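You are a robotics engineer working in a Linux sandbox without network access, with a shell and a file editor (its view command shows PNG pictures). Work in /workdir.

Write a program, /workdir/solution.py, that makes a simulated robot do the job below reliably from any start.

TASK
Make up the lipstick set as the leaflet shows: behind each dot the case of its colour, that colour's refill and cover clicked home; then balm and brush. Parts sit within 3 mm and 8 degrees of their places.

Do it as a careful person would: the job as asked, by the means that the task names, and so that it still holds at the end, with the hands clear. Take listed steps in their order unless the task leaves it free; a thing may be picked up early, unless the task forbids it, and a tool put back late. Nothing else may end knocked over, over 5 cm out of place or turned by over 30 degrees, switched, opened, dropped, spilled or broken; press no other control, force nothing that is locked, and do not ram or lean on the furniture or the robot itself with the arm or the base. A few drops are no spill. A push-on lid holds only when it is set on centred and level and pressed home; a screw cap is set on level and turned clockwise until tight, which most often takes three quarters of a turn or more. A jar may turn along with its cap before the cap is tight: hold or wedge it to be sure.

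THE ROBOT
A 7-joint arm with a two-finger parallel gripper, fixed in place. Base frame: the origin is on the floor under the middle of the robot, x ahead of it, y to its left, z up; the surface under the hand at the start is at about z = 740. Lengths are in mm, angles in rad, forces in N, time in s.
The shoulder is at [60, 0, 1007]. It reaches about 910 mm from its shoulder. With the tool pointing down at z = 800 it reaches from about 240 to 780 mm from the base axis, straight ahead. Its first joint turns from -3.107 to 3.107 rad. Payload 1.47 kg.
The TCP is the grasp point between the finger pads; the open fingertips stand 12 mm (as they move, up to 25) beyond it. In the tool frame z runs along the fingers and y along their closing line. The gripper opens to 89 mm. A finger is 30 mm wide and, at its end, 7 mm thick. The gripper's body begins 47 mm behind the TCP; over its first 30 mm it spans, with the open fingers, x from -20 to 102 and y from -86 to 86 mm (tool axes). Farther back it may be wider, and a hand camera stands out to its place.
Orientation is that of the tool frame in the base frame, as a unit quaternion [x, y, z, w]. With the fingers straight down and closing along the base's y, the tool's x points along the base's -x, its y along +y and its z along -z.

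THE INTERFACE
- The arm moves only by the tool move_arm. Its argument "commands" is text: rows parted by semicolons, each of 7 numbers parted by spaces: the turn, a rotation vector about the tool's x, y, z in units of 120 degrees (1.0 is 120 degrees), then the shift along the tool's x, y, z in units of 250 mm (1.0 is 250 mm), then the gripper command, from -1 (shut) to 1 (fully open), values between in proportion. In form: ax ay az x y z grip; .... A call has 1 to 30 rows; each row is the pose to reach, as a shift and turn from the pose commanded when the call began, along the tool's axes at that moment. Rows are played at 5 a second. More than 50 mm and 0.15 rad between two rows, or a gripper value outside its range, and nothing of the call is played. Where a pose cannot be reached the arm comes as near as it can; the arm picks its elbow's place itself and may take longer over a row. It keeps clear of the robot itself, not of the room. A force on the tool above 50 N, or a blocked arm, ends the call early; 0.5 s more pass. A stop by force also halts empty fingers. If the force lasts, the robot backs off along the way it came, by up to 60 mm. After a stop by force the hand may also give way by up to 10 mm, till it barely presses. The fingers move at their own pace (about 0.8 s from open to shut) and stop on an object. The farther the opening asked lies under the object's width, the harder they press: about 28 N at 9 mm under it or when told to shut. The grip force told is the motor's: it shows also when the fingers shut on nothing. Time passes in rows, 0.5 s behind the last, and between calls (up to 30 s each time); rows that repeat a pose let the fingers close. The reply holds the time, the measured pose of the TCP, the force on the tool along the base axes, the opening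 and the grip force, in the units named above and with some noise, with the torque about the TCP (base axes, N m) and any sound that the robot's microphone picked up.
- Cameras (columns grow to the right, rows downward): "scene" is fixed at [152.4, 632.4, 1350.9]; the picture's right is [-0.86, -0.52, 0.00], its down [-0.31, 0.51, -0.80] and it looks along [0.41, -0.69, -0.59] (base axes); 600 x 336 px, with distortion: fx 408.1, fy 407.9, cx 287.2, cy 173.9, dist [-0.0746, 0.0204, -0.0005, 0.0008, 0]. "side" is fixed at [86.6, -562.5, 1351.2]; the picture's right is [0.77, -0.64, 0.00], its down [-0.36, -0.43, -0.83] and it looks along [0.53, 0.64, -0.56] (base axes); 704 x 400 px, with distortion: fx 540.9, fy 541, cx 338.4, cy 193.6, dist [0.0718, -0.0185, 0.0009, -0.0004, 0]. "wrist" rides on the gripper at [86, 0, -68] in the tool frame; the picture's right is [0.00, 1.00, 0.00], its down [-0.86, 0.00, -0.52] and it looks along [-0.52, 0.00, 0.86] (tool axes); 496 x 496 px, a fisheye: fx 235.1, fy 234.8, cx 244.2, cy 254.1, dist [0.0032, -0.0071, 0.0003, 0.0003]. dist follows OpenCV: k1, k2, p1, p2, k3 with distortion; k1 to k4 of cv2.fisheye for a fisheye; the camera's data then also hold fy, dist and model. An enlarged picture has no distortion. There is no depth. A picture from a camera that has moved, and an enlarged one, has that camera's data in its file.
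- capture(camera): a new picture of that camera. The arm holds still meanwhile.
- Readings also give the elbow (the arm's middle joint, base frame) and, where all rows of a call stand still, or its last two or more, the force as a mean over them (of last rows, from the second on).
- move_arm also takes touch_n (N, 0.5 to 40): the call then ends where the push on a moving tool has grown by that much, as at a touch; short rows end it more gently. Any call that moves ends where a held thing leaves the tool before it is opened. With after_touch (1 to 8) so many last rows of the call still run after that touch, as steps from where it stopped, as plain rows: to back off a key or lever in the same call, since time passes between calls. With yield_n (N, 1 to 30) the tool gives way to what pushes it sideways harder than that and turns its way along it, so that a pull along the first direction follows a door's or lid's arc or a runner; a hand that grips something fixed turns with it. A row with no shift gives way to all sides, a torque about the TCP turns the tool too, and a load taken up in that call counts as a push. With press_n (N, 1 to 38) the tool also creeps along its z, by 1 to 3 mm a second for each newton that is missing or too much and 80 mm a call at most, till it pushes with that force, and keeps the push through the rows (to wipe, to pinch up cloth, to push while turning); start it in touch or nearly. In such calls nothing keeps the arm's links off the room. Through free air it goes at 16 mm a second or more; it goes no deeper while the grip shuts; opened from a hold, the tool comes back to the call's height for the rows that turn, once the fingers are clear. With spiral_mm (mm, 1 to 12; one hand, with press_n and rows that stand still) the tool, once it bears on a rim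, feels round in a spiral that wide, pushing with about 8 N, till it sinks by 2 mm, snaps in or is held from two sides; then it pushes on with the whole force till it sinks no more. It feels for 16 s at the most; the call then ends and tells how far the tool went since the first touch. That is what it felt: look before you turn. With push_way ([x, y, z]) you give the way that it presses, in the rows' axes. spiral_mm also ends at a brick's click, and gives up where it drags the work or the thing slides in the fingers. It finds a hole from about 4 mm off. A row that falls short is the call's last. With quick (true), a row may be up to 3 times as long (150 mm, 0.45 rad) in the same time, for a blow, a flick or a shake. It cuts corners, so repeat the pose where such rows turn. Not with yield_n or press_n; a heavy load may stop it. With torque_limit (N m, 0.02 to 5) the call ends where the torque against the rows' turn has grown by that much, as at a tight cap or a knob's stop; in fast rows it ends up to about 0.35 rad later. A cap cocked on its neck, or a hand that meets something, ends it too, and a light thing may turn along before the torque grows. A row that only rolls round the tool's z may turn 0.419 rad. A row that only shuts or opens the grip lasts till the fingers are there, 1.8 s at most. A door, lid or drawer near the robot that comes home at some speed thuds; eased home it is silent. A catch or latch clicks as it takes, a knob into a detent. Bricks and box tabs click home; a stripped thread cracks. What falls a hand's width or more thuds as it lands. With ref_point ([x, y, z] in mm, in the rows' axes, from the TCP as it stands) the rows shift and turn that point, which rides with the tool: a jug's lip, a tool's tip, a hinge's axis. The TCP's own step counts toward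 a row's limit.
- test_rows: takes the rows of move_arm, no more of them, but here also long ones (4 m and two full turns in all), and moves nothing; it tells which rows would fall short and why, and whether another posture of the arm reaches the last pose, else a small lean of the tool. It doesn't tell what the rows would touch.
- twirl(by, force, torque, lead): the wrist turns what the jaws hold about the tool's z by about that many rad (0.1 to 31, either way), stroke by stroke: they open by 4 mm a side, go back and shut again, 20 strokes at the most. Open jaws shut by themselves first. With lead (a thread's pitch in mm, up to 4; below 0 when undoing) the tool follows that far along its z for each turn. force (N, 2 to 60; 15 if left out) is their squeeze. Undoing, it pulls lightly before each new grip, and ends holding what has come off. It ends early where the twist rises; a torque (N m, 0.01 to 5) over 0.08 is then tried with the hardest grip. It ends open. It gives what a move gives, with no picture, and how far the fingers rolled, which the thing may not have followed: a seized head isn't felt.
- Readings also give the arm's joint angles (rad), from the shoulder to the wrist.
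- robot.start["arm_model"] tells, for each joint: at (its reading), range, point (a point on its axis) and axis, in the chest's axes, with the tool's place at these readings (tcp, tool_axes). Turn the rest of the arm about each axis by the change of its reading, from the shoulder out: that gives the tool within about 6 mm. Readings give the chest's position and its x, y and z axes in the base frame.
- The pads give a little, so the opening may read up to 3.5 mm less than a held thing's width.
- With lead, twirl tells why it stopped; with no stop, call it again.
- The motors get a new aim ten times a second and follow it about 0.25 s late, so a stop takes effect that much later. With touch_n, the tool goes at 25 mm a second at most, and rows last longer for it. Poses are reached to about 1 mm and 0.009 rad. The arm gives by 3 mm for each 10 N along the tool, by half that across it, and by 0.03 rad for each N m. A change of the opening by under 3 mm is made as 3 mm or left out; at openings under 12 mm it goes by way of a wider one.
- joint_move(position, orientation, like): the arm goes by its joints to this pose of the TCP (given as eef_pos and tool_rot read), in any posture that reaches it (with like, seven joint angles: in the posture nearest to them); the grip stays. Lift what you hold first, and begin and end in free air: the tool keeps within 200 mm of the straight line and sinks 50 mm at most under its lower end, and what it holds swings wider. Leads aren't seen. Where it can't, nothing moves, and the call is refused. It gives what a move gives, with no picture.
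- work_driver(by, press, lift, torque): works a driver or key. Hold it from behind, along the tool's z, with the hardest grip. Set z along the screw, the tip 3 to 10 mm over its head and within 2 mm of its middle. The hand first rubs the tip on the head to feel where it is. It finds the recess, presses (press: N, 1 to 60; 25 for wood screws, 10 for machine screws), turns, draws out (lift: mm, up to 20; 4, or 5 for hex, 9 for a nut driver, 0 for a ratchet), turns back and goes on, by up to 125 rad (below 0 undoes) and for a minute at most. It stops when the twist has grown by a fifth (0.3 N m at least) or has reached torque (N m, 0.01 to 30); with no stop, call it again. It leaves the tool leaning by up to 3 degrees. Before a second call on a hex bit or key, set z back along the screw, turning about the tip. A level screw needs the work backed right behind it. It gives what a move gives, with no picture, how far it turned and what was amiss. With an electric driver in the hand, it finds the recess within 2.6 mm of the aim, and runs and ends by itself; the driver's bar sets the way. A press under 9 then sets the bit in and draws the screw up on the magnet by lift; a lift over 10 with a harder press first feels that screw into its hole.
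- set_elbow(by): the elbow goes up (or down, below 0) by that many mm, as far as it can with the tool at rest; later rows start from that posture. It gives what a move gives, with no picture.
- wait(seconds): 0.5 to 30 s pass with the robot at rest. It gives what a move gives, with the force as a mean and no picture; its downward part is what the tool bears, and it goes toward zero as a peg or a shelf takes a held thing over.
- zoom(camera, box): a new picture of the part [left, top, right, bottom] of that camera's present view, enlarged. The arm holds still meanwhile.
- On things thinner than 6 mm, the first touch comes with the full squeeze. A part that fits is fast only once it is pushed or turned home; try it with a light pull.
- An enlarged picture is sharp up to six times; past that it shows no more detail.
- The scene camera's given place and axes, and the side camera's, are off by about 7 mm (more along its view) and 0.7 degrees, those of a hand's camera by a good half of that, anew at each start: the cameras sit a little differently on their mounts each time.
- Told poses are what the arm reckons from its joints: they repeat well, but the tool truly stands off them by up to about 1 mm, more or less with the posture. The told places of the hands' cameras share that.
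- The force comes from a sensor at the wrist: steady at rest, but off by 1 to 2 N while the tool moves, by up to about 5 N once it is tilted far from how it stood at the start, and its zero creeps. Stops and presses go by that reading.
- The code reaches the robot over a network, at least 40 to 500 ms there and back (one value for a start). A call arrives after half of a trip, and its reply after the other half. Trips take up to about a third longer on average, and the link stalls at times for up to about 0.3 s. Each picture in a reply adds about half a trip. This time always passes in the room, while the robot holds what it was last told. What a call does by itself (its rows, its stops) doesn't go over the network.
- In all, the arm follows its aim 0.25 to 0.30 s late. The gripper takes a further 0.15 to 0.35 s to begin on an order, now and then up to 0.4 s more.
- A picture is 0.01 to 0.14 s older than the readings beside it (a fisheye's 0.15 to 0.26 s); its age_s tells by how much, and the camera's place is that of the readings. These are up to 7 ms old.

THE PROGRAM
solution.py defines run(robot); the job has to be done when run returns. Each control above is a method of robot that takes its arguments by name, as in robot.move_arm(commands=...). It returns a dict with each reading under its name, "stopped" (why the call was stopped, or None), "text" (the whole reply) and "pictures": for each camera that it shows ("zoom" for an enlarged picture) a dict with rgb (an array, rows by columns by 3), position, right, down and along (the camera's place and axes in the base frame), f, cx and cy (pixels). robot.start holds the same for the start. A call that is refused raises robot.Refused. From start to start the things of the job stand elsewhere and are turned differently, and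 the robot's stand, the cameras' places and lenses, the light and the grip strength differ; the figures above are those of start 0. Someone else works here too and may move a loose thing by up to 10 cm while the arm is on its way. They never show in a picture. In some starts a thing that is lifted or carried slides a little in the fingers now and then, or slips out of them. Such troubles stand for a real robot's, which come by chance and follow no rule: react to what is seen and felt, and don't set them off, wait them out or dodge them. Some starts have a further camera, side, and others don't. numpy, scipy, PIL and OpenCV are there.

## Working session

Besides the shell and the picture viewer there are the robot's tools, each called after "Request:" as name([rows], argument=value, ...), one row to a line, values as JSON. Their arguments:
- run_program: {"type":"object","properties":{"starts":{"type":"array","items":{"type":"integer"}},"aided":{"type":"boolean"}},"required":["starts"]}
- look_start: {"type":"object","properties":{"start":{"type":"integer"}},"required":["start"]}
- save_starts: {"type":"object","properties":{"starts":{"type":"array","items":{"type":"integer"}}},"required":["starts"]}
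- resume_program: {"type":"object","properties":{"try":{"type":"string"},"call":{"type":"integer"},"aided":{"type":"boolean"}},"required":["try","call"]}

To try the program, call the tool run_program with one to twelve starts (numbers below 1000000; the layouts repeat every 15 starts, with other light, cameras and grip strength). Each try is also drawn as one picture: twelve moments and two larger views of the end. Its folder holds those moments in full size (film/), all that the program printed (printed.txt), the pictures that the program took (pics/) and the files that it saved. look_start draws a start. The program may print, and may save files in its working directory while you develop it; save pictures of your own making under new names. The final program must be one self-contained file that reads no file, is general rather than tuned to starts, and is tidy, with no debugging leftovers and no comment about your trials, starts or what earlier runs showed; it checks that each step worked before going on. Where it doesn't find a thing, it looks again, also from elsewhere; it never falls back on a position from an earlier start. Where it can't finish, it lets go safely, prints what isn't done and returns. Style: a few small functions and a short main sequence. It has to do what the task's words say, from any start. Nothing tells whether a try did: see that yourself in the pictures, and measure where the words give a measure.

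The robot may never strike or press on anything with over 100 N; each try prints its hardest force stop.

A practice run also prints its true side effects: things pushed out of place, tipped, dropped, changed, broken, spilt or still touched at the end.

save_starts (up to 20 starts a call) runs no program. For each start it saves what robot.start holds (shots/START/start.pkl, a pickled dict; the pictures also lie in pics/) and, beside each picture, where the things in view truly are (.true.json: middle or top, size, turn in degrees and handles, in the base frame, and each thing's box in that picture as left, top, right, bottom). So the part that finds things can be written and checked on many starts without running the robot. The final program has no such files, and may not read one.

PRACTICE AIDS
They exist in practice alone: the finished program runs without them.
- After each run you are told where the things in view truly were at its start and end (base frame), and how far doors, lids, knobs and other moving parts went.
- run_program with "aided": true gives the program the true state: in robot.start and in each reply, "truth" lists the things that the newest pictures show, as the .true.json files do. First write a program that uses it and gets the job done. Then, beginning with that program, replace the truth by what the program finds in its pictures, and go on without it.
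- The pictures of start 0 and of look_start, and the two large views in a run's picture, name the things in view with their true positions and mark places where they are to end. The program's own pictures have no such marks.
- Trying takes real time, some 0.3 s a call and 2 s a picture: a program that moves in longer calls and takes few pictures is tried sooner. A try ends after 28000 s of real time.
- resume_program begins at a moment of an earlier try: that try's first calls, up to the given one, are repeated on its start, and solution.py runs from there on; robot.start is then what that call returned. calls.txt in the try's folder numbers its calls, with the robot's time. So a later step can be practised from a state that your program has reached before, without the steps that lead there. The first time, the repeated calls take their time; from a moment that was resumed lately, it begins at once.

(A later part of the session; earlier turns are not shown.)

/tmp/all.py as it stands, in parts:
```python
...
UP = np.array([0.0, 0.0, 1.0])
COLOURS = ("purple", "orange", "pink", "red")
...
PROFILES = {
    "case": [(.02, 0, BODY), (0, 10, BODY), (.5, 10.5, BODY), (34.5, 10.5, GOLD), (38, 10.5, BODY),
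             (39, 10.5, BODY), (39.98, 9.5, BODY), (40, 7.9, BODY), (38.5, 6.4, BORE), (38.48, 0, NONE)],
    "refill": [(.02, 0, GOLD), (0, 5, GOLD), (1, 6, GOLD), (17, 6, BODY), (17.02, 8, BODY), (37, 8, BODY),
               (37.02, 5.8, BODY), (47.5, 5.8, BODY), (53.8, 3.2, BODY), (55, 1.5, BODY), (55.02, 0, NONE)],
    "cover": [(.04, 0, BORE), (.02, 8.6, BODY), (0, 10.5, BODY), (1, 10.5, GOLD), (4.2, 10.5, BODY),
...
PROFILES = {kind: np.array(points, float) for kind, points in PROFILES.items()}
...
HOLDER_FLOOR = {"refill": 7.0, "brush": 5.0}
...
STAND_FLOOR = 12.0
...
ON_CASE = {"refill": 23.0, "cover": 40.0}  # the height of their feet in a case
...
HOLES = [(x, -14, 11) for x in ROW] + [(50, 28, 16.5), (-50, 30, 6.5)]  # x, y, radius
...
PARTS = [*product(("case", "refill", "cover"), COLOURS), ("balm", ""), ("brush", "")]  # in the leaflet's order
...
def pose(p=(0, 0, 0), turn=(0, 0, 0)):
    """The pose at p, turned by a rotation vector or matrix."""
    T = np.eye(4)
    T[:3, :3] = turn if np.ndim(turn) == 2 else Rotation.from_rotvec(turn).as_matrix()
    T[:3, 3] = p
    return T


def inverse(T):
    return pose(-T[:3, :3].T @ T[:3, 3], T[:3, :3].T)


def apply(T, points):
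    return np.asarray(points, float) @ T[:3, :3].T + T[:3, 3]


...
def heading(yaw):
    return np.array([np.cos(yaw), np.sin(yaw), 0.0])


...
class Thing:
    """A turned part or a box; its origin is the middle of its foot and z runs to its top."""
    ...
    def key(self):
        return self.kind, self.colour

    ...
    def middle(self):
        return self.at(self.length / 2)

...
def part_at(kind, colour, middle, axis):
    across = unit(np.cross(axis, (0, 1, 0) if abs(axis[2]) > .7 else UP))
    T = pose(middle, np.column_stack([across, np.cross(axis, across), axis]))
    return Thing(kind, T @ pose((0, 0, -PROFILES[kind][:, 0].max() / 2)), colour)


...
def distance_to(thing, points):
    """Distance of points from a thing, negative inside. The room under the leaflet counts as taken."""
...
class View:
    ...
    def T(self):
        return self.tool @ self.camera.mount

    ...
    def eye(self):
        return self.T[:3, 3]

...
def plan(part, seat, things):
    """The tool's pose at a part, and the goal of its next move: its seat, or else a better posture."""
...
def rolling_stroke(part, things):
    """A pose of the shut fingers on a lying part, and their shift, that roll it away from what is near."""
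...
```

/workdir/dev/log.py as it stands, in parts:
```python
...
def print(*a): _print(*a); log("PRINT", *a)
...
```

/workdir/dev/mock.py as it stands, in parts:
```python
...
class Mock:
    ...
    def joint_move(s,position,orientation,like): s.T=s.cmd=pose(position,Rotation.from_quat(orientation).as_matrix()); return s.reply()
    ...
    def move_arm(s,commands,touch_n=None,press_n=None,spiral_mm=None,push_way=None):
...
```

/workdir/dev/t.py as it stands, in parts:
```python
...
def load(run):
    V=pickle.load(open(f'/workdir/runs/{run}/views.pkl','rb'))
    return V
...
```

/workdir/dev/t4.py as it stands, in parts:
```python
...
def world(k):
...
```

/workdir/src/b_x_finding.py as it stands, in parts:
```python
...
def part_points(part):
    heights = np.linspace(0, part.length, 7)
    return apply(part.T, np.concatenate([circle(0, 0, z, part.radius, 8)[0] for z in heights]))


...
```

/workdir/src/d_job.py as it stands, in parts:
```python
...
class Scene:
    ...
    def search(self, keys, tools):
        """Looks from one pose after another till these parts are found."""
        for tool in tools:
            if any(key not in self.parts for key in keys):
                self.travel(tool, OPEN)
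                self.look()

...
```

View /workdir/v/a.png

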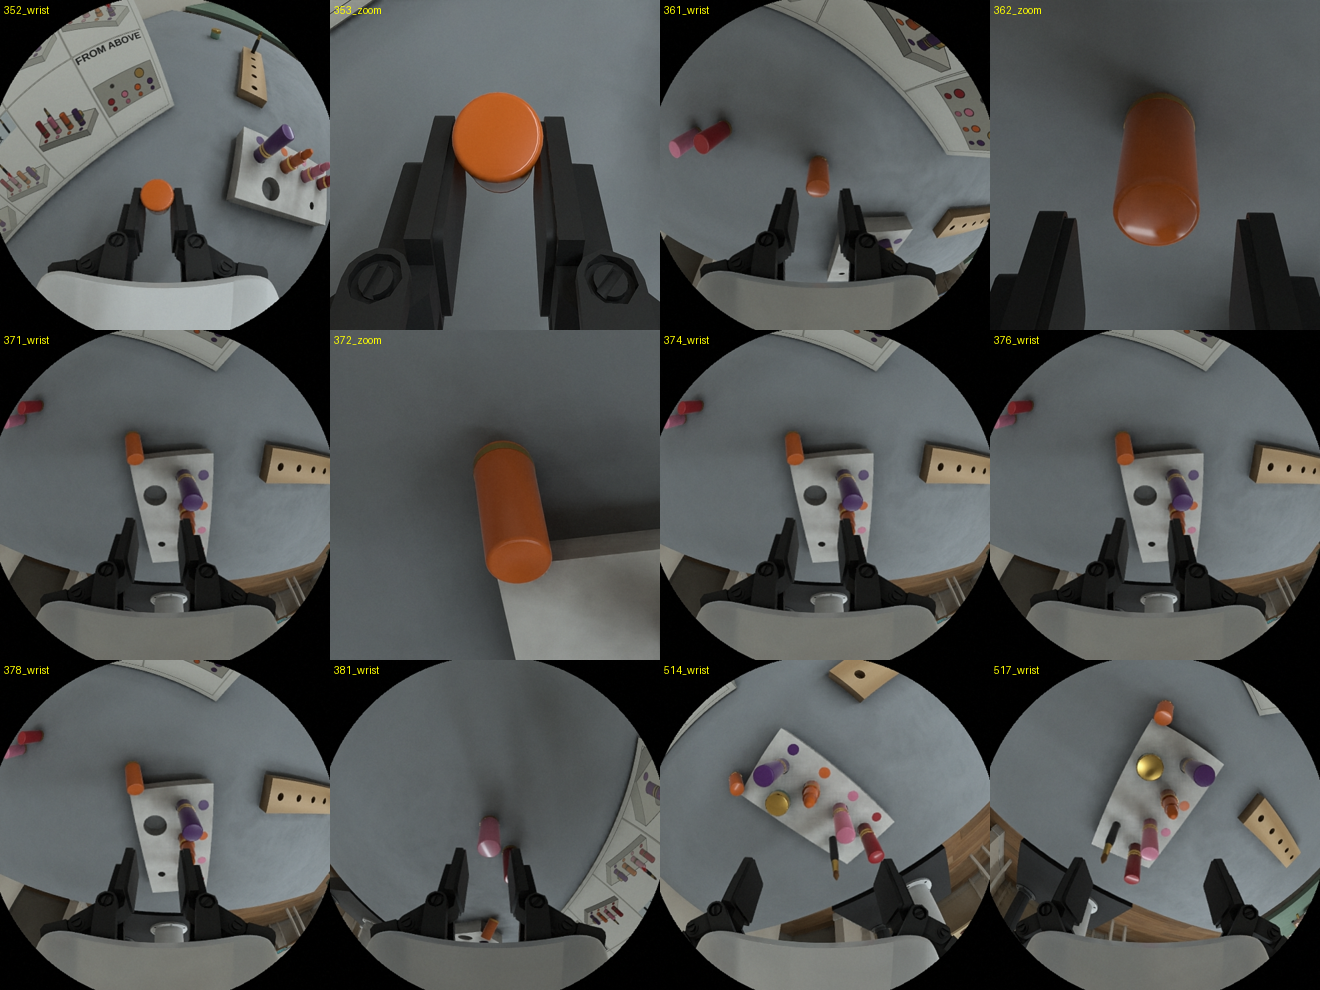

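```bash
cd /workdir && for s in 100 101 102 103 104; do echo $s $(grep -c wait runs/018_start$s/calls.txt) $(grep -c joint_move runs/018_start$s/calls.txt); done; grep -n "capture\|zoom" runs/018_start103/calls.txt | tail -8; python3 - <<'E'
import re,glob,numpy as np
for f in sorted(glob.glob('runs/01[3-9]_*/out.txt')):
    q=np.array([[float(x) for x in re.search(r' q \[([^]]*)\]',l)[1].split()] for l in open(f) if ' q [' in l])
    print(f.split('/')[1],abs(q).max(0),'twisted calls',(abs(q[:,[0,2]]).max(1)>1.9).sum(), 'jm',open(f.replace('out.txt','calls.txt')).read().count('joint_move'))
E
cat > solution.py <<'E'
import numpy as np
from scipy.spatial.transform import Rotation
def show(tag,r): print(tag,r['eef_pos'],r['tool_rot'],r['joint angles'],r['elbow'],r['finger_gap'],r.get('stopped'))
def run(robot):
    show('start',robot.start)
    r=robot.start
    print([ (j['at'],j['range']) for j in r['arm_model']['joints']] if 'arm_model' in r and 'joints' in r['arm_model'] else r.get('arm_model'))
    for like in ([0,0,0,1.8,0,1.3,0],[0,-.3,0,1.8,0,1.3,3.1],[0,-.3,0,1.8,0,1.3,-3.1],None):
      for p in ([460,0,1020],[520,0,1000],[500,0,1060]):
        try:
            kw=dict(like=like) if like else {}
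            r=robot.joint_move(position=p,orientation=[0,1,0,0] ,**kw); show(f'ok {like} {p}',r); return
        except robot.Refused as e: print(like,p,e)
E
```

```text
100 1 1
101 2 1
102 0 1
103 0 1
104 1 1
272:272 434.6 s zoom
279:279 447.9 s capture
280:280 448.1 s zoom
287:287 460.1 s capture
288:288 460.3 s zoom
293:293 466.1 s zoom
303:303 482.6 s capture
304:304 482.8 s zoom
013_start11 [1.  1.  0.4 2.8 0.8 1.2 2.3] twisted calls 0 jm 1
013_start14 [0.9 1.  1.  2.9 0.8 1.6 2.3] twisted calls 0 jm 1
013_start5 [0.8 1.  0.7 2.7 1.2 1.6 2.7] twisted calls 0 jm 1
013_start8 [2.2 1.4 2.3 2.8 2.3 1.4 2.8] twisted calls 2 jm 2
014_start0 [1.7 1.2 1.9 2.9 1.6 1.8 2.4] twisted calls 0 jm 1
014_start1 [1.4 1.1 0.9 2.9 1.9 1.5 2.5] twisted calls 0 jm 1
014_start2 [1.5 1.1 0.7 2.4 0.8 1.7 2.3] twisted calls 0 jm 1
014_start3 [1.1 1.1 2.2 2.8 1.  1.7 2.8] twisted calls 8 jm 2
015_start4 [1.2 0.9 0.7 2.7 2.5 1.5 2.8] twisted calls 0 jm 1
015_start6 [1.7 1.6 1.7 2.6 1.8 1.7 2.7] twisted calls 0 jm 1
015_start7 [1.3 1.  1.2 3.  1.3 1.4 2.8] twisted calls 0 jm 1
015_start9 [1.7 1.2 1.1 2.7 1.7 1.7 2.8] twisted calls 0 jm 1
016_start10 [1.2 1.  0.8 2.5 1.5 1.6 2.3] twisted calls 0 jm 1
016_start12 [1.  1.2 1.1 2.7 1.8 1.3 2.8] twisted calls 0 jm 1
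016_start6 [2.1 1.6 2.6 2.7 1.4 1.7 2.8] twisted calls 11 jm 2
016_start7 [1.9 1.  2.  3.  1.5 1.9 2.8] twisted calls 7 jm 1
017_start13 [1.6 1.6 1.7 2.8 1.3 1.8 2.7] twisted calls 0 jm 1
017_start15 [1.2 1.2 0.9 2.8 2.1 1.6 2.8] twisted calls 0 jm 1
017_start16 [1.3 1.1 1.  2.7 1.  2.  2.7] twisted calls 0 jm 1
017_start18 [1.  1.1 1.  2.8 1.  1.6 2.5] twisted calls 0 jm 1
019_start101 [1.  1.  0.5 2.8 0.7 1.2 2.2] twisted calls 0 jm 1
019_start103 [1.7 1.6 2.1 2.8 1.2 1.8 2. ] twisted calls 3 jm 1
```

Request:
resume_program(try="018_start103", call=311)

```text
start 103: the program ran to its end; ended at 501 s after 10 calls; force stops 0; side effects: ls cover orange is still touched; picture: runs/020_start103/film.png
truly, at the start (base frame, mm): lipstick stand middle [458.0, -10.0, 755.0], turned 173.0 degrees; red lipstick case middle [492.0, 174.0, 760.0], turned -79.0 degrees; pink lipstick case middle [566.0, 95.0, 760.0], turned -94.0 degrees; orange lipstick case middle [549.0, 352.0, 760.0], turned -94.0 degrees; purple lipstick case middle [411.0, 214.0, 760.0], turned -56.0 degrees; lip brush middle [667.0, -403.0, 795.0], turned -76.0 degrees; lip balm pot middle [416.0, -218.0, 758.0], turned 38.0 degrees; red lipstick refill middle [630.0, -258.0, 775.0], turned -76.0 degrees; red lipstick cover middle [618.0, 218.0, 762.0], turned -61.0 degrees; pink lipstick refill middle [666.0, -469.0, 748.0], turned -128.0 degrees; pink lipstick cover middle [494.0, 294.0, 762.0], turned -56.0 degrees; orange lipstick refill middle [618.0, -210.0, 775.0], turned -76.0 degrees; orange lipstick cover middle [636.0, 99.0, 762.0], turned -118.0 degrees; purple lipstick refill middle [643.0, -307.0, 775.0], turned -76.0 degrees; purple lipstick cover middle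 [663.0, 373.0, 750.0], turned 6.0 degrees; leaflet middle [833.0, 87.0, 873.0], turned -81.0 degrees
truly, at the end (base frame, mm): lipstick stand middle [457.0, -11.0, 755.0], turned 173.0 degrees; red lipstick case middle [534.0, -7.0, 772.0], turned -93.0 degrees; pink lipstick case middle [484.0, 0.0, 772.0], turned -108.0 degrees; orange lipstick case middle [434.0, 6.0, 772.0], turned -124.0 degrees; purple lipstick case middle [385.0, 13.0, 772.0], turned -86.0 degrees; lip brush middle [667.0, -403.0, 795.0], turned -76.0 degrees; lip balm pot middle [416.0, -218.0, 758.0], turned 38.0 degrees; red lipstick refill middle [534.0, -7.0, 803.0], turned -46.0 degrees; red lipstick cover middle [618.0, 218.0, 762.0], turned -61.0 degrees; pink lipstick refill middle [484.0, 0.0, 803.0], turned 75.0 degrees; pink lipstick cover middle [494.0, 294.0, 762.0], turned -56.0 degrees; orange lipstick refill middle [434.0, 6.0, 803.0], turned -46.0 degrees; orange lipstick cover middle [460.0, 0.0, 1000.0], turned 46.0 degrees; purple lipstick refill middle [385.0, 13.0, 803.0], turned -31.0 degrees; purple lipstick cover middle [385.0, 13.0, 815.0], turned 75.0 degrees; leaflet middle [833.0, 87.0, 873.0], turned -81.0 degrees
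start [459.4, -0.1, 1019.3] [1.0, 0.002, 0.003, -0.001] [2.019, 0.501, -2.211, 2.15, 0.412, 1.325, -0.363] [49.0, 120.0, 1278.9] 20.5 None
{'at': [1.64637, -0.58573, -1.04126, 2.11656, -0.50911, 1.37462, -2.34398], 'range': [[-3.05433, 3.05433], [-2.02458, 2.05949], [-3.05433, 3.05433], [-0.05236, 3.15905], [-3.05433, 3.05433], [-1.65806, 3.10669], [-3.05433, 3.05433]], 'point': [[60.0, 0.0, 0.0], [60.0, 0.0, 0.0], [72.2, -161.5, 244.2], [115.7, -136.0, 258.8], [387.0, 86.9, 258.9], [387.0, 86.9, 258.9], [440.4, 141.2, 161.9]], 'axis': [[0.0, 0.0, 1.0], [-0.9971, -0.0756, 0.0], [0.0418, -0.5512, 0.8333], [-0.5581, 0.6789, 0.4771], [0.6866, 0.7007, -0.1939], [-0.7144, 0.6997, -0.0013], [0.0017, -0.0001, -1.0]], 'slides': [False, False, False, False, False, False, False], 'tcp': [440.6, 141.2, 12.1], 'tool_axes': [[-1.0, 0.0018, -0.0017], [0.0018, 1.0, -0.0001], [0.0017, -0.0001, -1.0]]}
[0, 0, 0, 1.8, 0, 1.3, 0] [460, 0, 1020] it found no way there; nothing moved
[0, 0, 0, 1.8, 0, 1.3, 0] [520, 0, 1000] it found no way there; nothing moved
[0, 0, 0, 1.8, 0, 1.3, 0] [500, 0, 1060] it found no way there; nothing moved
[0, -0.3, 0, 1.8, 0, 1.3, 3.1] [460, 0, 1020] it found no way there; nothing moved
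[0, -0.3, 0, 1.8, 0, 1.3, 3.1] [520, 0, 1000] it found no way there; nothing moved
[0, -0.3, 0, 1.8, 0, 1.3, 3.1] [500, 0, 1060] it found no way there; nothing moved
[0, -0.3, 0, 1.8, 0, 1.3, -3.1] [460, 0, 1020] it found no way there; nothing moved
[0, -0.3, 0, 1.8, 0, 1.3, -3.1] [520, 0, 1000] it found no way there; nothing moved
[0, -0.3, 0, 1.8, 0, 1.3, -3.1] [500, 0, 1060] it found no way there; nothing moved
ok None [460, 0, 1020] [460.4, 0.3, 1020.1] [0.0, 1.0, -0.002, 0.001] [1.464, 1.117, -2.089, 2.072, 0.916, 1.749, 2.351] [132.0, 245.9, 1159.1] 20.5 None
```

```bash
cd /workdir && cat > solution.py <<'E'
import numpy as np
def show(tag,r): print(tag,r['eef_pos'],r['tool_rot'],r['joint angles'],r['elbow'],r['finger_gap'],r.get('stopped'))
def jm(robot,p,like):
    try:
        r=robot.joint_move(position=p,orientation=[1,0,0,0],like=list(like)); show(f'ok {np.round(like,1)} {p}',r); return r
    except robot.Refused as e: print(np.round(like,1),p,e)
def run(robot):
    show('start',robot.start)
    up=np.array([0,0,0,1.8,0,1.3,0])
    jm(robot,[460,0,1020],up)
    r=robot.set_elbow(by=100); show('elbow',r)
    r=jm(robot,[460,0,1020],up) or r
    for k in range(4):
        q=np.array(r['joint angles'])
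        r=jm(robot,[460,0,1020],(q+up)/2) or r
E
```

```text
(no output)
```

Request:
resume_program(try="018_start103", call=311)

```text
start 103: the program ran to its end; ended at 498 s after 7 calls; force stops 0; side effects: ls cover orange is still touched; picture: runs/021_start103/film.png
truly, at the start (base frame, mm): lipstick stand middle [458.0, -10.0, 755.0], turned 173.0 degrees; red lipstick case middle [492.0, 174.0, 760.0], turned -79.0 degrees; pink lipstick case middle [566.0, 95.0, 760.0], turned -94.0 degrees; orange lipstick case middle [549.0, 352.0, 760.0], turned -94.0 degrees; purple lipstick case middle [411.0, 214.0, 760.0], turned -56.0 degrees; lip brush middle [667.0, -403.0, 795.0], turned -76.0 degrees; lip balm pot middle [416.0, -218.0, 758.0], turned 38.0 degrees; red lipstick refill middle [630.0, -258.0, 775.0], turned -76.0 degrees; red lipstick cover middle [618.0, 218.0, 762.0], turned -61.0 degrees; pink lipstick refill middle [666.0, -469.0, 748.0], turned -128.0 degrees; pink lipstick cover middle [494.0, 294.0, 762.0], turned -56.0 degrees; orange lipstick refill middle [618.0, -210.0, 775.0], turned -76.0 degrees; orange lipstick cover middle [636.0, 99.0, 762.0], turned -118.0 degrees; purple lipstick refill middle [643.0, -307.0, 775.0], turned -76.0 degrees; purple lipstick cover middle [663.0, 373.0, 750.0], turned 6.0 degrees; leaflet middle [833.0, 87.0, 873.0], turned -81.0 degrees
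truly, at the end (base frame, mm): lipstick stand middle [457.0, -11.0, 755.0], turned 173.0 degrees; red lipstick case middle [534.0, -7.0, 772.0], turned -93.0 degrees; pink lipstick case middle [484.0, 0.0, 772.0], turned -108.0 degrees; orange lipstick case middle [434.0, 6.0, 772.0], turned -124.0 degrees; purple lipstick case middle [385.0, 13.0, 772.0], turned -86.0 degrees; lip brush middle [667.0, -403.0, 795.0], turned -76.0 degrees; lip balm pot middle [416.0, -218.0, 758.0], turned 38.0 degrees; red lipstick refill middle [534.0, -7.0, 803.0], turned -46.0 degrees; red lipstick cover middle [618.0, 218.0, 762.0], turned -61.0 degrees; pink lipstick refill middle [484.0, 0.0, 803.0], turned 75.0 degrees; pink lipstick cover middle [494.0, 294.0, 762.0], turned -56.0 degrees; orange lipstick refill middle [434.0, 6.0, 803.0], turned -46.0 degrees; orange lipstick cover middle [460.0, 0.0, 999.0], turned -134.0 degrees; purple lipstick cover middle [385.0, 13.0, 815.0], turned 75.0 degrees; leaflet middle [833.0, 87.0, 873.0], turned -81.0 degrees; refill holder middle [642.0, -307.0, 752.0], turned -76.0 degrees
start [459.4, -0.1, 1019.3] [1.0, 0.002, 0.003, -0.001] [2.019, 0.501, -2.211, 2.15, 0.412, 1.325, -0.363] [49.0, 120.0, 1278.9] 20.5 None
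[0.  0.  0.  1.8 0.  1.3 0. ] [460, 0, 1020] it found no way there; nothing moved
elbow [459.3, -0.4, 1019.3] [1.0, 0.002, 0.002, -0.001] [2.323, 0.365, -2.433, 2.161, 0.25, 1.269, -0.223] [39.1, 73.0, 1295.1] 20.5 None
[0.  0.  0.  1.8 0.  1.3 0. ] [460, 0, 1020] it found no way there; nothing moved
[ 1.2  0.2 -1.2  2.   0.1  1.3 -0.1] [460, 0, 1020] it found no way there; nothing moved
[ 1.2  0.2 -1.2  2.   0.1  1.3 -0.1] [460, 0, 1020] it found no way there; nothing moved
[ 1.2  0.2 -1.2  2.   0.1  1.3 -0.1] [460, 0, 1020] it found no way there; nothing moved
[ 1.2  0.2 -1.2  2.   0.1  1.3 -0.1] [460, 0, 1020] it found no way there; nothing moved
```

```bash
cd /workdir && cat > solution.py <<'E'
import numpy as np
def show(tag,r): print(tag,r['eef_pos'],r['tool_rot'],r['joint angles'],r['elbow'],r['finger_gap'],r.get('stopped'))
def jm(robot,p,like):
    try:
        r=robot.joint_move(position=p,orientation=[1,0,0,0],like=list(like)); show(f'ok {np.round(like,1)} {p}',r); return r
    except robot.Refused as e: print(np.round(like,1),p,e)
def run(robot):
    show('start',robot.start)
    up=np.array([0,0,0,1.8,0,1.3,0])
    r=robot.move_arm(commands=';'.join(f'0 0 0 {x/250} 0 0 -1' for x in (40,80,110,110))); show('fwd',r)
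    jm(robot,[570,0,1020],up)
    jm(robot,[460,0,1020],up)
E
```

```text
(no output)
```

Request:
resume_program(try="018_start103", call=311)

```text
start 103: the program ran to its end; ended at 500 s after 3 calls; force stops 0; side effects: ls cover orange is still touched; picture: runs/022_start103/film.png
truly, at the start (base frame, mm): lipstick stand middle [458.0, -10.0, 755.0], turned 173.0 degrees; red lipstick case middle [492.0, 174.0, 760.0], turned -79.0 degrees; pink lipstick case middle [566.0, 95.0, 760.0], turned -94.0 degrees; orange lipstick case middle [549.0, 352.0, 760.0], turned -94.0 degrees; purple lipstick case middle [411.0, 214.0, 760.0], turned -56.0 degrees; lip brush middle [667.0, -403.0, 795.0], turned -76.0 degrees; lip balm pot middle [416.0, -218.0, 758.0], turned 38.0 degrees; red lipstick refill middle [630.0, -258.0, 775.0], turned -76.0 degrees; red lipstick cover middle [618.0, 218.0, 762.0], turned -61.0 degrees; pink lipstick refill middle [666.0, -469.0, 748.0], turned -128.0 degrees; pink lipstick cover middle [494.0, 294.0, 762.0], turned -56.0 degrees; orange lipstick refill middle [618.0, -210.0, 775.0], turned -76.0 degrees; orange lipstick cover middle [636.0, 99.0, 762.0], turned -118.0 degrees; purple lipstick refill middle [643.0, -307.0, 775.0], turned -76.0 degrees; purple lipstick cover middle [663.0, 373.0, 750.0], turned 6.0 degrees; leaflet middle [833.0, 87.0, 873.0], turned -81.0 degrees
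truly, at the end (base frame, mm): lipstick stand middle [457.0, -11.0, 755.0], turned 173.0 degrees; red lipstick case middle [534.0, -7.0, 772.0], turned -93.0 degrees; pink lipstick case middle [484.0, 0.0, 772.0], turned -108.0 degrees; orange lipstick case middle [434.0, 6.0, 772.0], turned -124.0 degrees; purple lipstick case middle [385.0, 13.0, 772.0], turned -86.0 degrees; lip brush middle [667.0, -403.0, 795.0], turned -76.0 degrees; lip balm pot middle [416.0, -218.0, 758.0], turned 38.0 degrees; red lipstick refill middle [534.0, -7.0, 803.0], turned -46.0 degrees; red lipstick cover middle [618.0, 218.0, 762.0], turned -61.0 degrees; pink lipstick refill middle [484.0, 0.0, 803.0], turned 75.0 degrees; pink lipstick cover middle [494.0, 294.0, 762.0], turned -56.0 degrees; orange lipstick refill middle [434.0, 6.0, 803.0], turned -46.0 degrees; orange lipstick cover middle [460.0, 1.0, 999.0], turned -134.0 degrees; purple lipstick cover middle [385.0, 13.0, 815.0], turned 75.0 degrees; leaflet middle [833.0, 87.0, 873.0], turned -81.0 degrees; refill holder middle [642.0, -307.0, 752.0], turned -76.0 degrees
start [459.4, -0.1, 1019.3] [1.0, 0.002, 0.003, -0.001] [2.019, 0.501, -2.211, 2.15, 0.412, 1.325, -0.363] [49.0, 120.0, 1278.9] 20.5 None
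fwd [569.5, -0.8, 1019.7] [1.0, -0.003, 0.002, -0.002] [2.0, -0.3, -1.85, 1.756, -0.297, 1.307, 0.22] [148.0, -71.1, 1283.1] 20.5 None
[0.  0.  0.  1.8 0.  1.3 0. ] [570, 0, 1020] it found no way there; nothing moved
ok [0.  0.  0.  1.8 0.  1.3 0. ] [460, 0, 1020] [459.7, 0.4, 1019.6] [1.0, -0.002, 0.001, -0.002] [0.01, -0.264, -0.01, 2.164, 0.0, 1.241, 0.003] [33.9, -1.1, 1304.1] 20.5 None
```

```bash
cd /workdir && cat > dev/t9.py <<'E'
import numpy as np
from scipy.spatial.transform import Rotation as Ro
from scipy.optimize import least_squares
M={'at': [1.64637, -0.58573, -1.04126, 2.11656, -0.50911, 1.37462, -2.34398], 'point': [[60.0, 0.0, 0.0], [60.0, 0.0, 0.0], [72.2, -161.5, 244.2], [115.7, -136.0, 258.8], [387.0, 86.9, 258.9], [387.0, 86.9, 258.9], [440.4, 141.2, 161.9]], 'axis': [[0.0, 0.0, 1.0], [-0.9971, -0.0756, 0.0], [0.0418, -0.5512, 0.8333], [-0.5581, 0.6789, 0.4771], [0.6866, 0.7007, -0.1939], [-0.7144, 0.6997, -0.0013], [0.0017, -0.0001, -1.0]], 'tcp': [440.6, 141.2, 12.1], 'tool_axes': [[-1.0, 0.0018, -0.0017], [0.0018, 1.0, -0.0001], [0.0017, -0.0001, -1.0]]}
def fk(q):
    R=np.eye(3);p=np.zeros(3)
    for a,pt,d in zip(M['axis'],M['point'],np.array(q)-M['at']):
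        r=Ro.from_rotvec(np.array(a)*d).as_matrix(); pt=np.array(pt)
        p=p+R@(pt-r@pt); R=R@r
    return R@M['tcp']+p+(0,0,1007), R@np.array(M['tool_axes']).T
D=np.diag([1,-1,-1.])
def ik(p,seed,w=1e-3,R0=D):
    f=lambda q:np.r_[(fk(q)[0]-p)/300,Ro.from_matrix(fk(q)[1]@R0.T).as_rotvec(),w*(q-seed)]
    return least_squares(f,seed).x
def way(q0,q1):
    P=np.array([fk(q0+(q1-q0)*s)[0] for s in np.linspace(0,1,25)]); a,b=P[0],P[-1]
    t=np.clip((P-a)@(b-a)/max((b-a)@(b-a),1e-6),0,1)
    return np.linalg.norm(P-a-t[:,None]*(b-a),axis=1).max(), min(a[2],b[2])-P[:,2].min()
up=np.array([0,0,0,1.8,0,1.3,0])
if __name__=='__main__':
    for q0,p in (([2.019, 0.501, -2.211, 2.15, 0.412, 1.325, -0.363],(460,0,1020)),([2.019, 0.501, -2.211, 2.15, 0.412, 1.325, -0.363],(570,0,1020)),([2.0, -0.3, -1.85, 1.756, -0.297, 1.307, 0.22],(570,0,1020)),([2.0, -0.3, -1.85, 1.756, -0.297, 1.307, 0.22],(460,0,1020))):
        q1=ik(p,up); print(fk(q0)[0].round(),p,q1.round(2),np.round(way(np.array(q0),q1)))
    # twisted postures at a start pose
    for ps in ((460,0,1020),(460,0,1080),(540,0,1080),(500,0,1120)):
        Q=[]
        for a in (1.9,2.2,2.5,2.8,3.0):
            for b in (.6,-.6):
                seed=np.array([a,b,-a,2,0,1.3,0.])
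                f=lambda q:np.r_[(fk(q)[0]-ps)/300,Ro.from_matrix(fk(q)[1]@D.T).as_rotvec(),q[0]-a,1e-4*(q-seed)]
                r=least_squares(f,seed)
                if r.cost<1e-5: Q.append(r.x)
        print('from',ps,[q[:3].round(1).tolist() for q in Q])
        for p in ((460,0,1020),(400,0,1000),(540,0,1000),(600,0,1000),(460,0,970),(540,0,970)):
            q1=ik(p,up); print('   to',p,[tuple(int(v) for v in way(q,q1)) for q in Q])
E
python3 dev/t9.py
```

```text
[ 459.   -0. 1019.] (460, 0, 1020) [ 0.   -0.26 -0.    2.16  0.    1.24  0.  ] [126. 124.]
[ 459.   -0. 1019.] (570, 0, 1020) [-0.    0.11 -0.    1.76  0.    1.27  0.  ] [98. 97.]
[ 5.70e+02 -1.00e+00  1.02e+03] (570, 0, 1020) [-0.    0.11 -0.    1.76  0.    1.27  0.  ] [84.  0.]
[ 5.70e+02 -1.00e+00  1.02e+03] (460, 0, 1020) [ 0.   -0.26 -0.    2.16  0.    1.24  0.  ] [41.  0.]
from (460, 0, 1020) [[1.9, 0.6, -2.1], [1.9, 0.6, -2.1], [2.2, 0.4, -2.3], [2.2, 0.4, -2.3], [2.5, 0.3, -2.6], [2.5, 0.3, -2.6], [2.8, 0.3, -2.8], [2.8, 0.3, -2.8], [3.0, 0.3, -3.0], [3.0, 0.3, -3.0]]
   to (460, 0, 1020) [(133, 130), (133, 130), (115, 114), (115, 114), (107, 107), (107, 107), (105, 104), (105, 104), (104, 104), (104, 104)]
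   to (400, 0, 1000) [(124, 124), (124, 124), (114, 114), (114, 114), (113, 112), (113, 112), (116, 115), (116, 115), (119, 118), (119, 118)]
   to (540, 0, 1000) [(118, 104), (118, 104), (89, 79), (89, 79), (73, 64), (73, 64), (62, 55), (62, 55), (57, 50), (57, 50)]
   to (600, 0, 1000) [(102, 90), (102, 90), (67, 58), (67, 58), (46, 40), (46, 40), (34, 29), (34, 29), (29, 24), (29, 24)]
   to (460, 0, 970) [(106, 101), (106, 101), (86, 84), (86, 84), (78, 76), (78, 76), (75, 74), (75, 74), (75, 73), (75, 73)]
   to (540, 0, 970) [(110, 88), (110, 88), (80, 63), (80, 63), (64, 49), (64, 49), (54, 40), (54, 40), (49, 36), (49, 36)]
from (460, 0, 1080) [[1.9, 0.6, -2.2], [1.9, 0.6, -2.2], [2.2, 0.4, -2.4], [2.2, 0.4, -2.4], [2.5, 0.3, -2.6], [2.5, 0.3, -2.6], [2.8, 0.3, -2.9], [2.8, 0.3, -2.9], [3.0, 0.3, -3.0], [3.0, 0.3, -3.0]]
   to (460, 0, 1020) [(101, 99), (101, 99), (85, 84), (85, 84), (78, 78), (78, 78), (76, 76), (76, 76), (77, 77), (77, 77)]
   to (400, 0, 1000) [(95, 93), (95, 93), (87, 84), (87, 84), (87, 83), (87, 83), (90, 87), (90, 87), (93, 90), (93, 90)]
   to (540, 0, 1000) [(92, 75), (92, 75), (67, 53), (67, 53), (53, 41), (53, 41), (45, 34), (45, 34), (41, 31), (41, 31)]
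   to (600, 0, 1000) [(89, 62), (89, 62), (58, 37), (58, 37), (40, 23), (40, 23), (29, 16), (29, 16), (25, 14), (25, 14)]
   to (460, 0, 970) [(77, 72), (77, 72), (59, 58), (59, 58), (52, 52), (52, 52), (50, 50), (50, 50), (50, 50), (50, 50)]
   to (540, 0, 970) [(82, 61), (82, 61), (57, 40), (57, 40), (43, 29), (43, 29), (36, 22), (36, 22), (32, 20), (32, 20)]
from (540, 0, 1080) [[1.9, -0.0, -1.9], [1.9, -0.0, -1.9], [2.2, -0.0, -2.2], [2.2, -0.0, -2.2], [2.5, -0.0, -2.5], [2.5, -0.0, -2.5], [2.8, -0.0, -2.8], [2.8, -0.0, -2.8], [3.0, -0.0, -3.0], [3.0, -0.0, -3.0]]
   to (460, 0, 1020) [(20, 0), (20, 0), (28, 0), (28, 0), (35, 5), (35, 5), (42, 14), (42, 14), (46, 20), (46, 20)]
   to (400, 0, 1000) [(34, 0), (34, 0), (47, 2), (47, 2), (59, 16), (59, 16), (70, 31), (70, 31), (78, 40), (78, 40)]
   to (540, 0, 1000) [(2, 0), (2, 0), (2, 0), (2, 0), (2, 0), (2, 0), (1, 0), (1, 0), (1, 0), (1, 0)]
   to (600, 0, 1000) [(18, 0), (18, 0), (21, 0), (21, 0), (24, 0), (24, 0), (28, 0), (28, 0), (31, 0), (31, 0)]
   to (460, 0, 970) [(16, 0), (16, 0), (21, 0), (21, 0), (25, 0), (25, 0), (30, 0), (30, 0), (33, 0), (33, 0)]
   to (540, 0, 970) [(4, 0), (4, 0), (4, 0), (4, 0), (3, 0), (3, 0), (3, 0), (3, 0), (3, 0), (3, 0)]
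from (500, 0, 1120) [[1.9, 0.3, -2.1], [1.9, 0.3, -2.1], [2.2, 0.2, -2.3], [2.2, 0.2, -2.3], [2.5, 0.1, -2.6], [2.5, 0.1, -2.6], [2.8, 0.1, -2.8], [2.8, 0.1, -2.8], [3.0, 0.1, -3.0], [3.0, 0.1, -3.0]]
   to (460, 0, 1020) [(41, 29), (41, 29), (36, 22), (36, 22), (36, 22), (36, 22), (37, 25), (37, 25), (39, 28), (39, 28)]
   to (400, 0, 1000) [(66, 26), (66, 26), (65, 24), (65, 24), (68, 29), (68, 29), (72, 38), (72, 38), (75, 44), (75, 44)]
   to (540, 0, 1000) [(18, 10), (18, 10), (9, 1), (9, 1), (5, 0), (5, 0), (3, 0), (3, 0), (3, 0), (3, 0)]
   to (600, 0, 1000) [(22, 5), (22, 5), (9, 0), (9, 0), (10, 0), (10, 0), (17, 0), (17, 0), (21, 0), (21, 0)]
   to (460, 0, 970) [(33, 9), (33, 9), (29, 1), (29, 1), (28, 0), (28, 0), (28, 2), (28, 2), (28, 4), (28, 4)]
   to (540, 0, 970) [(17, 3), (17, 3), (8, 0), (8, 0), (4, 0), (4, 0), (4, 0), (4, 0), (5, 0), (5, 0)]
```

```bash
cd /workdir && cat dev/t7.py dev/t.py dev/drop.py dev/par.py; cat > /tmp/s.py <<'E'
import sys,pickle,glob; sys.path.insert(0,'dev')
from t9 import *
for f in sorted(glob.glob('shots/*/start.pkl')):
    s=pickle.load(open(f,'rb')); q=np.array(s['joint angles'])
    print(f.split('/')[1],q.round(1),np.round(s['eef_pos']),[tuple(int(v) for v in way(q,ik(p,up))) for p in ((460,0,1020),(540,0,1000))])
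E
python3 /tmp/s.py | head -16
```

```text
exec(open('/workdir/dev/t.py').read())
LAY=pickle.load(open('/workdir/dev/layouts.pkl','rb'))
t4=open('/workdir/dev/t4.py').read(); exec(t4[t4.index('def world'):t4.index('if __name__')])
rng=np.random.default_rng(int(sys.argv[1])); N=int(sys.argv[2]); res={}
for n in range(N):
    k=rng.integers(15); st,ho,lf,P=world(k)
    idx=rng.choice([*range(13)]); key=PARTS[idx]; del P[key]
    for q in PARTS[:idx]:
        x,y,_=HOLES[COLOURS.index(q[1]) if q[1] else 4]
        P[q]=Thing(q[0],pose(apply(st.T,(x,y,STAND_FLOOR+ON_CASE.get(q[0],0)))),q[1])
    things=[st,ho,lf,*P.values()]; r=PROFILES[key[0]][:,1].max(); mode=rng.choice(['top','wall'])
    for _ in range(3000):
        ax=heading(rng.uniform(0,6.3))
        if mode=='top': p=part_at(*key,apply(st.T,(rng.uniform(-95,95),rng.uniform(-50,50),30+r)),ax)
        else:
            t=[st,ho][rng.integers(2)]; p=part_at(*key,apply(t.T,(rng.uniform(-150,150),rng.uniform(-90,90),r)),ax)
        pts=part_points(p); d=min(distance_to(t,pts).min() for t in things if mode=='wall' or t is not st)
        if 0<d<2 or (mode=='top' and idx==0 and d>0): break
    try: tool,goal=plan(p,None,things); out='grip'
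    except Blocked:
        try: rolling_stroke(p,things); out='roll'
        except Setback:
            out='STUCK'; l=apply(inverse(st.T if mode=='top' else t.T),p.middle)
            print(k,key,mode,l.round(),np.degrees(bearing(st.T[:3,:3].T@p.axis if mode=='top' else t.T[:3,:3].T@p.axis)).round(),p.middle.round(),[(t.name,round(distance_to(t,pts).min())) for t in things if distance_to(t,pts).min()<20],flush=True)
    res[mode,out]=res.get((mode,out),0)+1
print(sorted((str(k),v) for k,v in res.items()))
import pickle,time,sys,glob
for f in sorted(glob.glob('/workdir/src/[a-d]_*.py')): exec(compile(open(f).read(),f,'exec'))
np.set_printoptions(precision=2,suppress=True,linewidth=170)
def draw(view,things,scale=1,col=(0,255,0),others=None):
    im=cv2.resize(view.picture['rgb'][:,:,::-1],None,fx=scale,fy=scale,interpolation=cv2.INTER_CUBIC)
    for t in things:
        if t is None: continue
        P,_=outline(view,t,[o for o in (others or things) if o is not t and o is not None]+view.hand)
        for u in view.project(P): cv2.circle(im,tuple((((u+.5)*scale-.5)*16).astype(int)),8,col,-1,cv2.LINE_AA,4)
    return im
def tile(ims,n,name):
    h,w=ims[0].shape[:2]; ims=[cv2.resize(i,(w,h),interpolation=cv2.INTER_AREA) for i in ims]
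    while len(ims)%n: ims.append(ims[0]*0)
    cv2.imwrite(name,np.vstack([np.hstack(ims[i:i+n]) for i in range(0,len(ims),n)]))
def mkview(l,cam):
    c=l[4]; Rc=Rotation.from_matrix(np.column_stack([c['right'],c['down'],c['along']])).as_matrix()
    return View(c,pose(l[1],Rc@NOMINAL_MOUNT[:3,:3].T),l[3],cam)
WANT=[(k,c) for c in COLOURS for k in ('case','refill','cover')]+[('balm',''),('brush','')]
def tname(p): return {'balm':'lip balm pot','brush':'lip brush'}.get(p.kind,f'{p.colour} lipstick {p.kind}')
def load(run):
    V=pickle.load(open(f'/workdir/runs/{run}/views.pkl','rb'))
    return V
def logged(d):
    pic=dict(d['pic']); pic['rgb']=cv2.imdecode(pic['rgb'],1)
    v=View(pic,d['tool'],d['gap'],Camera(d['mount'],d['grey']))
    things=[Thing(k,T,c) for k,T,c in d['things']]
    held=d['held'] and Thing(d['held'][0],d['tool']@d['held'][1],d['held'][2])
    return v,things,held

# ======== development: let a carried part fall, to exercise the recovery ========
_D = {"n": 0, "rng": None, "keys": {}}
_travel = Scene.travel
def _dropping(sc, tool, opening=None):
    arm = sc.arm
    if _D["rng"] is None: _D["rng"] = np.random.default_rng(int(sc.lens["rgb"].astype(int).sum()) + SEED)
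    rng = _D["rng"]
    if sc.held and _D["n"] < MOST and sc.held.kind in KINDS and not _D["keys"].get(sc.held.key) and under(tool[:3, 3], [sc.stand]) and rng.random() < CHANCE:
        _D["n"] += 1; _D["keys"][sc.held.key] = 1
        poses = clear_route(arm.aim, tool, sc.standing(), 2 * sc.held.radius, sc.held)
        steps = in_steps(arm.aim, poses, 45.0)
        cut = max(0, len(steps) - int(rng.integers(2, 7)))
        if cut > 12: arm.go(*steps[:cut - 12]); steps = steps[cut - 12:]; cut = 12
        steps = steps + [steps[-1]] * 3
        rel = [inverse(arm.aim) @ T for T in steps]
        rows = [[*rotvec(T) / np.radians(120), *T[:3, 3] / 250, -1 if i < cut else 0] for i, T in enumerate(rel)]
        arm.note(arm.call("move_arm", commands=";".join(" ".join(f"{v:.5f}" for v in row) for row in rows))); arm.aim = arm.tool
        arm.set_opening(SHUT)
        raise Setback(f"TEST DROP {sc.held.name}")
    return _travel(sc, tool, opening)
Scene.travel = _dropping
SEED, MOST, CHANCE, KINDS = 3, 5, .4, ("case", "refill", "cover", "balm", "brush")
0 [ 1.5 -0.7 -1.1  2.  -0.6  1.5 -2.6] [ 475.  -10. 1040.] [(62, 0), (70, 0)]
1 [ 1.5 -0.7 -1.3  2.  -0.7  1.4 -2.7] [ 502.  -18. 1007.] [(68, 0), (94, 0)]
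10 [-0.7  0.  -0.1  1.8  0.   1.3  2.4] [ 424. -325. 1029.] [(32, 0), (32, 0)]
11 [ 1.6 -0.7 -1.1  2.1 -0.6  1.5 -2.4] [ 458.   70. 1035.] [(64, 0), (75, 0)]
12 [-1.8 -0.8  1.1  2.1  0.7  1.5  2.3] [ 450. -108. 1025.] [(75, 0), (93, 0)]
13 [ 1.4 -0.4 -0.8  2.  -0.3  1.4 -2.5] [ 427.  178. 1076.] [(14, 0), (23, 0)]
14 [ 0.8 -0.2 -0.1  2.  -0.   1.4 -2.4] [ 377.  269. 1074.] [(26, 0), (30, 0)]
15 [ 1.5 -0.8 -0.9  2.1 -0.6  1.6 -2.4] [ 416.   74. 1052.] [(44, 0), (57, 0)]
16 [-0.8 -0.2  0.4  1.9  0.1  1.4  2.7] [ 451. -162. 1090.] [(9, 0), (13, 0)]
17 [ 0.4  0.   0.2  1.9 -0.   1.2 -2.6] [ 474.  244. 1002.] [(18, 0), (16, 0)]
18 [ 1.2 -1.  -0.9  2.2 -0.7  1.6 -2.6] [ 399.  -38. 1038.] [(55, 0), (74, 0)]
19 [ 0.7 -0.2  0.   2.   0.   1.4 -2.4] [ 372.  275. 1075.] [(27, 0), (32, 0)]
2 [ 1.6 -0.7 -1.   2.  -0.6  1.5 -2.4] [ 455.   87. 1051.] [(55, 0), (65, 0)]
20 [-0.4 -0.  -0.   1.8  0.   1.4  2.7] [ 492. -206. 1060.] [(14, 0), (13, 0)]
21 [ 0.7 -0.2 -0.1  2.  -0.   1.3 -2.5] [ 390.  250. 1058.] [(21, 0), (26, 0)]
22 [-0.8 -0.2 -0.   2.  -0.   1.3  2.3] [ 352. -319. 1057.] [(36, 0), (40, 0)]
```

```bash
cd /workdir && cat > dev/t10.py <<'E'
exec(open('/workdir/dev/t.py').read())
LAY=pickle.load(open('/workdir/dev/layouts.pkl','rb'))
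t4=open('/workdir/dev/t4.py').read(); exec(t4[t4.index('def world'):t4.index('if __name__')])
def cases(seed,N):
  rng=np.random.default_rng(seed)
  for n in range(N):
    k=rng.integers(15); st,ho,lf,P=world(k)
    idx=rng.choice([*range(14)]); key=PARTS[idx]; del P[key]
    for q in PARTS[:idx]:
        x,y,_=HOLES[COLOURS.index(q[1]) if q[1] else 4]
        P[q]=Thing(q[0],pose(apply(st.T,(x,y,STAND_FLOOR+ON_CASE.get(q[0],0)))),q[1])
    things=[st,ho,lf,*P.values()]; pr=PROFILES[key[0]]; r=pr[:,1].max(); L=pr[:,0].max()
    mode=rng.choice(['top','wall','lean','leantop','standtop','standwall'],p=[.2,.2,.3,.1,.1,.1]); p=None
    if idx==0 and 'top' in mode: mode='lean'
    for _ in range(3000):
        ax=heading(rng.uniform(0,6.3)); flip=rng.random()<.4 and key[0] not in HOLDER_FLOOR
        t=st if 'top' in mode or rng.random()<.75 else ho
        xy=(rng.uniform(-95,95),rng.uniform(-50,50),30) if 'top' in mode else (rng.uniform(-150,150),rng.uniform(-90,90),0)
        base=apply(t.T,xy); obst=[o for o in things if 'top' not in mode or o is not st]
        gap=lambda p:min(distance_to(o,part_points(p)).min() for o in obst)
        if mode in('top','wall'):
            p=part_at(*key,base+UP*r,ax)
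            if 0<gap(p)<2: break
        elif 'stand' in mode:
            if key[0] in HOLDER_FLOOR: mode='wall'; continue
            p=part_at(*key,base+UP*L/2,-UP if flip else UP)
            if 0<gap(p)<6: break
        else:
            ok=False
            for th in np.radians(np.arange(10,80,2)):
                a=np.cos(th)*UP+np.sin(th)*ax
                p=part_at(*key,base+a*L/2+r*(np.sin(th)*UP-np.cos(th)*ax),-a if flip else a)
                if gap(p)<0: ok=np.tan(th)>2*r/L*1.05 and th>.2 and gap(p)>-1.5; break
            if ok: break
    else: continue
    yield k,str(mode),p,things,t
if __name__=='__main__':
  res={}
  for k,mode,p,things,t in cases(int(sys.argv[1]),int(sys.argv[2])):
    t0=time.time()
    try: tool,goal=plan(p,part_at(*p.key,apply(things[0].T,(75,-14,60)),UP),things); out='grip'
    except Blocked:
        out='STUCK'
        if p.lying or 'any' in sys.argv:
            try: rolling_stroke(p,things); out='roll'
            except Setback: pass
    if out=='STUCK':
        pts=part_points(p)
        print(k,p.key,mode,apply(inverse(t.T),p.middle).round(),(t.T[:3,:3].T@p.axis).round(1),p.middle.round(),[(o.name,round(distance_to(o,pts).min())) for o in things if distance_to(o,pts).min()<15],'%.0fs'%(time.time()-t0),flush=True)
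    res[mode,out]=res.get((mode,out),0)+1
  print(sorted(res.items()))
E
(timeout 550 python3 dev/t10.py 1 100 > /tmp/a1 & timeout 550 python3 dev/t10.py 2 100 > /tmp/a2; wait); cat /tmp/a1 /tmp/a2 | cut -c1-330
```

```text
5 ('case', 'purple') lean [-73. -73.  22.] [-0.5  0.2 -0.8] [576. -27. 762.] [('stand', 4), ('pink case', -1)] 2s
7 ('cover', 'pink') standtop [  3. -24.  53.] [ 0.  0. -1.] [ 384. -138.  793.] [('stand', 0), ('orange case', 5), ('pink case', 9), ('orange refill', 7), ('pink refill', 12), ('orange cover', 5)] 6s
9 ('cover', 'pink') standwall [-118.   42.   23.] [0. 0. 1.] [690. -79. 763.] [('stand', 3)] 2s
2 ('refill', 'purple') lean [ 70. -82.  26.] [ 0.4 -0.5  0.7] [ 820. -224.  766.] [('leaflet', 0)] 0s
4 ('case', 'purple') wall [-129.  -63.   10.] [-0.5 -0.9  0. ] [640.  34. 750.] [('stand', 5), ('pink case', 1), ('red cover', 12)] 2s
1 ('refill', 'orange') lean [ 58. -60.  28.] [ 0.  -0.5  0.8] [ 704. -136.  768.] [('holder', 9), ('leaflet', 0)] 0s
[(('lean', 'STUCK'), 3), (('lean', 'grip'), 25), (('lean', 'roll'), 6), (('leantop', 'grip'), 7), (('leantop', 'roll'), 2), (('standtop', 'STUCK'), 1), (('standtop', 'grip'), 6), (('standwall', 'STUCK'), 1), (('standwall', 'grip'), 7), (('top', 'grip'), 12), (('top', 'roll'), 5), (('wall', 'STUCK'), 1), (('wall', 'grip'), 22), (
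12 ('case', 'red') wall [100. -72.  10.] [-0.7 -0.7  0. ] [591. -72. 750.] [('stand', 0), ('holder', 2)] 3s
7 ('refill', 'red') leantop [ 34. -38.  56.] [-0.6  0.4  0.7] [ 370. -169.  796.] [('stand', 0), ('orange case', 8), ('orange refill', 0)] 2s
4 ('balm', '') lean [ 80. -54.  23.] [0.2 0.8 0.5] [ 681. -194.  763.] [('holder', 0)] 2s
6 ('cover', 'pink') lean [-60.  69.  24.] [ 0.2  0.6 -0.8] [577.  41. 764.] [('stand', 0)] 2s
9 ('cover', 'red') lean [-87.  42.  24.] [-0.2  0.6 -0.8] [ 535. -464.  764.] [('holder', 0)] 1s
8 ('refill', 'purple') lean [ 71. -64.  27.] [0.  0.6 0.8] [480. -38. 767.] [('stand', 0)] 1s
5 ('cover', 'purple') lean [-16. -67.  25.] [0.3 0.4 0.9] [522. -45. 765.] [('stand', -1)] 2s
4 ('balm', '') standtop [-46. -32.  48.] [0. 0. 1.] [552.  24. 788.] [('stand', 0), ('pink case', 2), ('red case', 8), ('pink refill', 4), ('red refill', 11), ('pink cover', 2), ('red cover', 8)] 3s
8 ('cover', 'pink') leantop [47.  3. 55.] [-0.5 -0.1  0.9] [426. -85. 795.] [('stand', 0), ('purple case', 6), ('orange case', 8), ('purple refill', 8), ('orange refill', 2), ('purple cover', 10), ('orange cover', 0)] 3s
3 ('cover', 'orange') leantop [-46. -29.  55.] [-0.2 -0.4 -0.9] [399.   1. 795.] [('stand', 0), ('pink case', 7), ('red case', 12), ('pink refill', -1), ('red refill', 14)] 4s
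0 ('refill', 'orange') wall [-124.  -56.    8.] [-0.4 -0.9  0. ] [666.  41. 748.] [('stand', 1), ('balm', 7)] 2s
4 ('balm', '') leantop [ 4. 10. 54.] [ 0.1  0.8 -0.6] [493.  -5. 794.] [('stand', 0), ('orange case', 4), ('pink case', 8), ('orange refill', 2), ('pink refill', 7), ('orange cover', 0), ('pink cover', 4)] 4s
3 ('cover', 'purple') lean [-61.  67.  25.] [ 0.   0.5 -0.9] [409.  97. 765.] [('stand', -1)] 3s
9 ('balm', '') leantop [-46.   4.  53.] [ 0.4  0.8 -0.5] [609. -79. 793.] [('stand', 0), ('pink case', 2), ('red case', 2), ('pink refill', 3), ('red refill', 2), ('pink cover', 1), ('red cover', 0)] 4s
5 ('cover', 'red') lean [30. 71. 24.] [ 0.3 -0.6  0.8] [ 509. -189.  764.] [('stand', 0)] 2s
6 ('refill', 'pink') lean [ 56. -64.  27.] [-0.   0.6  0.8] [ 529. -129.  767.] [('stand', 0)] 2s
12 ('cover', 'pink') standwall [-78.  75.  23.] [0. 0. 1.] [423.  88. 763.] [('stand', 10), ('balm', 6)] 2s
6 ('cover', 'red') standtop [ 6. -0. 53.] [0. 0. 1.] [555. -52. 793.] [('stand', 0), ('orange case', 3), ('pink case', 13), ('orange refill', 5), ('orange cover', 3), ('pink cover', 13)] 2s
[(('lean', 'STUCK'), 8), (('lean', 'grip'), 24), (('lean', 'roll'), 4), (('leantop', 'STUCK'), 5), (('leantop', 'grip'), 3), (('standtop', 'STUCK'), 2), (('standtop', 'grip'), 3), (('standwall', 'STUCK'), 1), (('standwall', 'grip'), 8), (('top', 'grip'), 14), (('top', 'roll'), 1), (('wall', 'STUCK'), 2), (('wall', 'grip'), 18), 
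```

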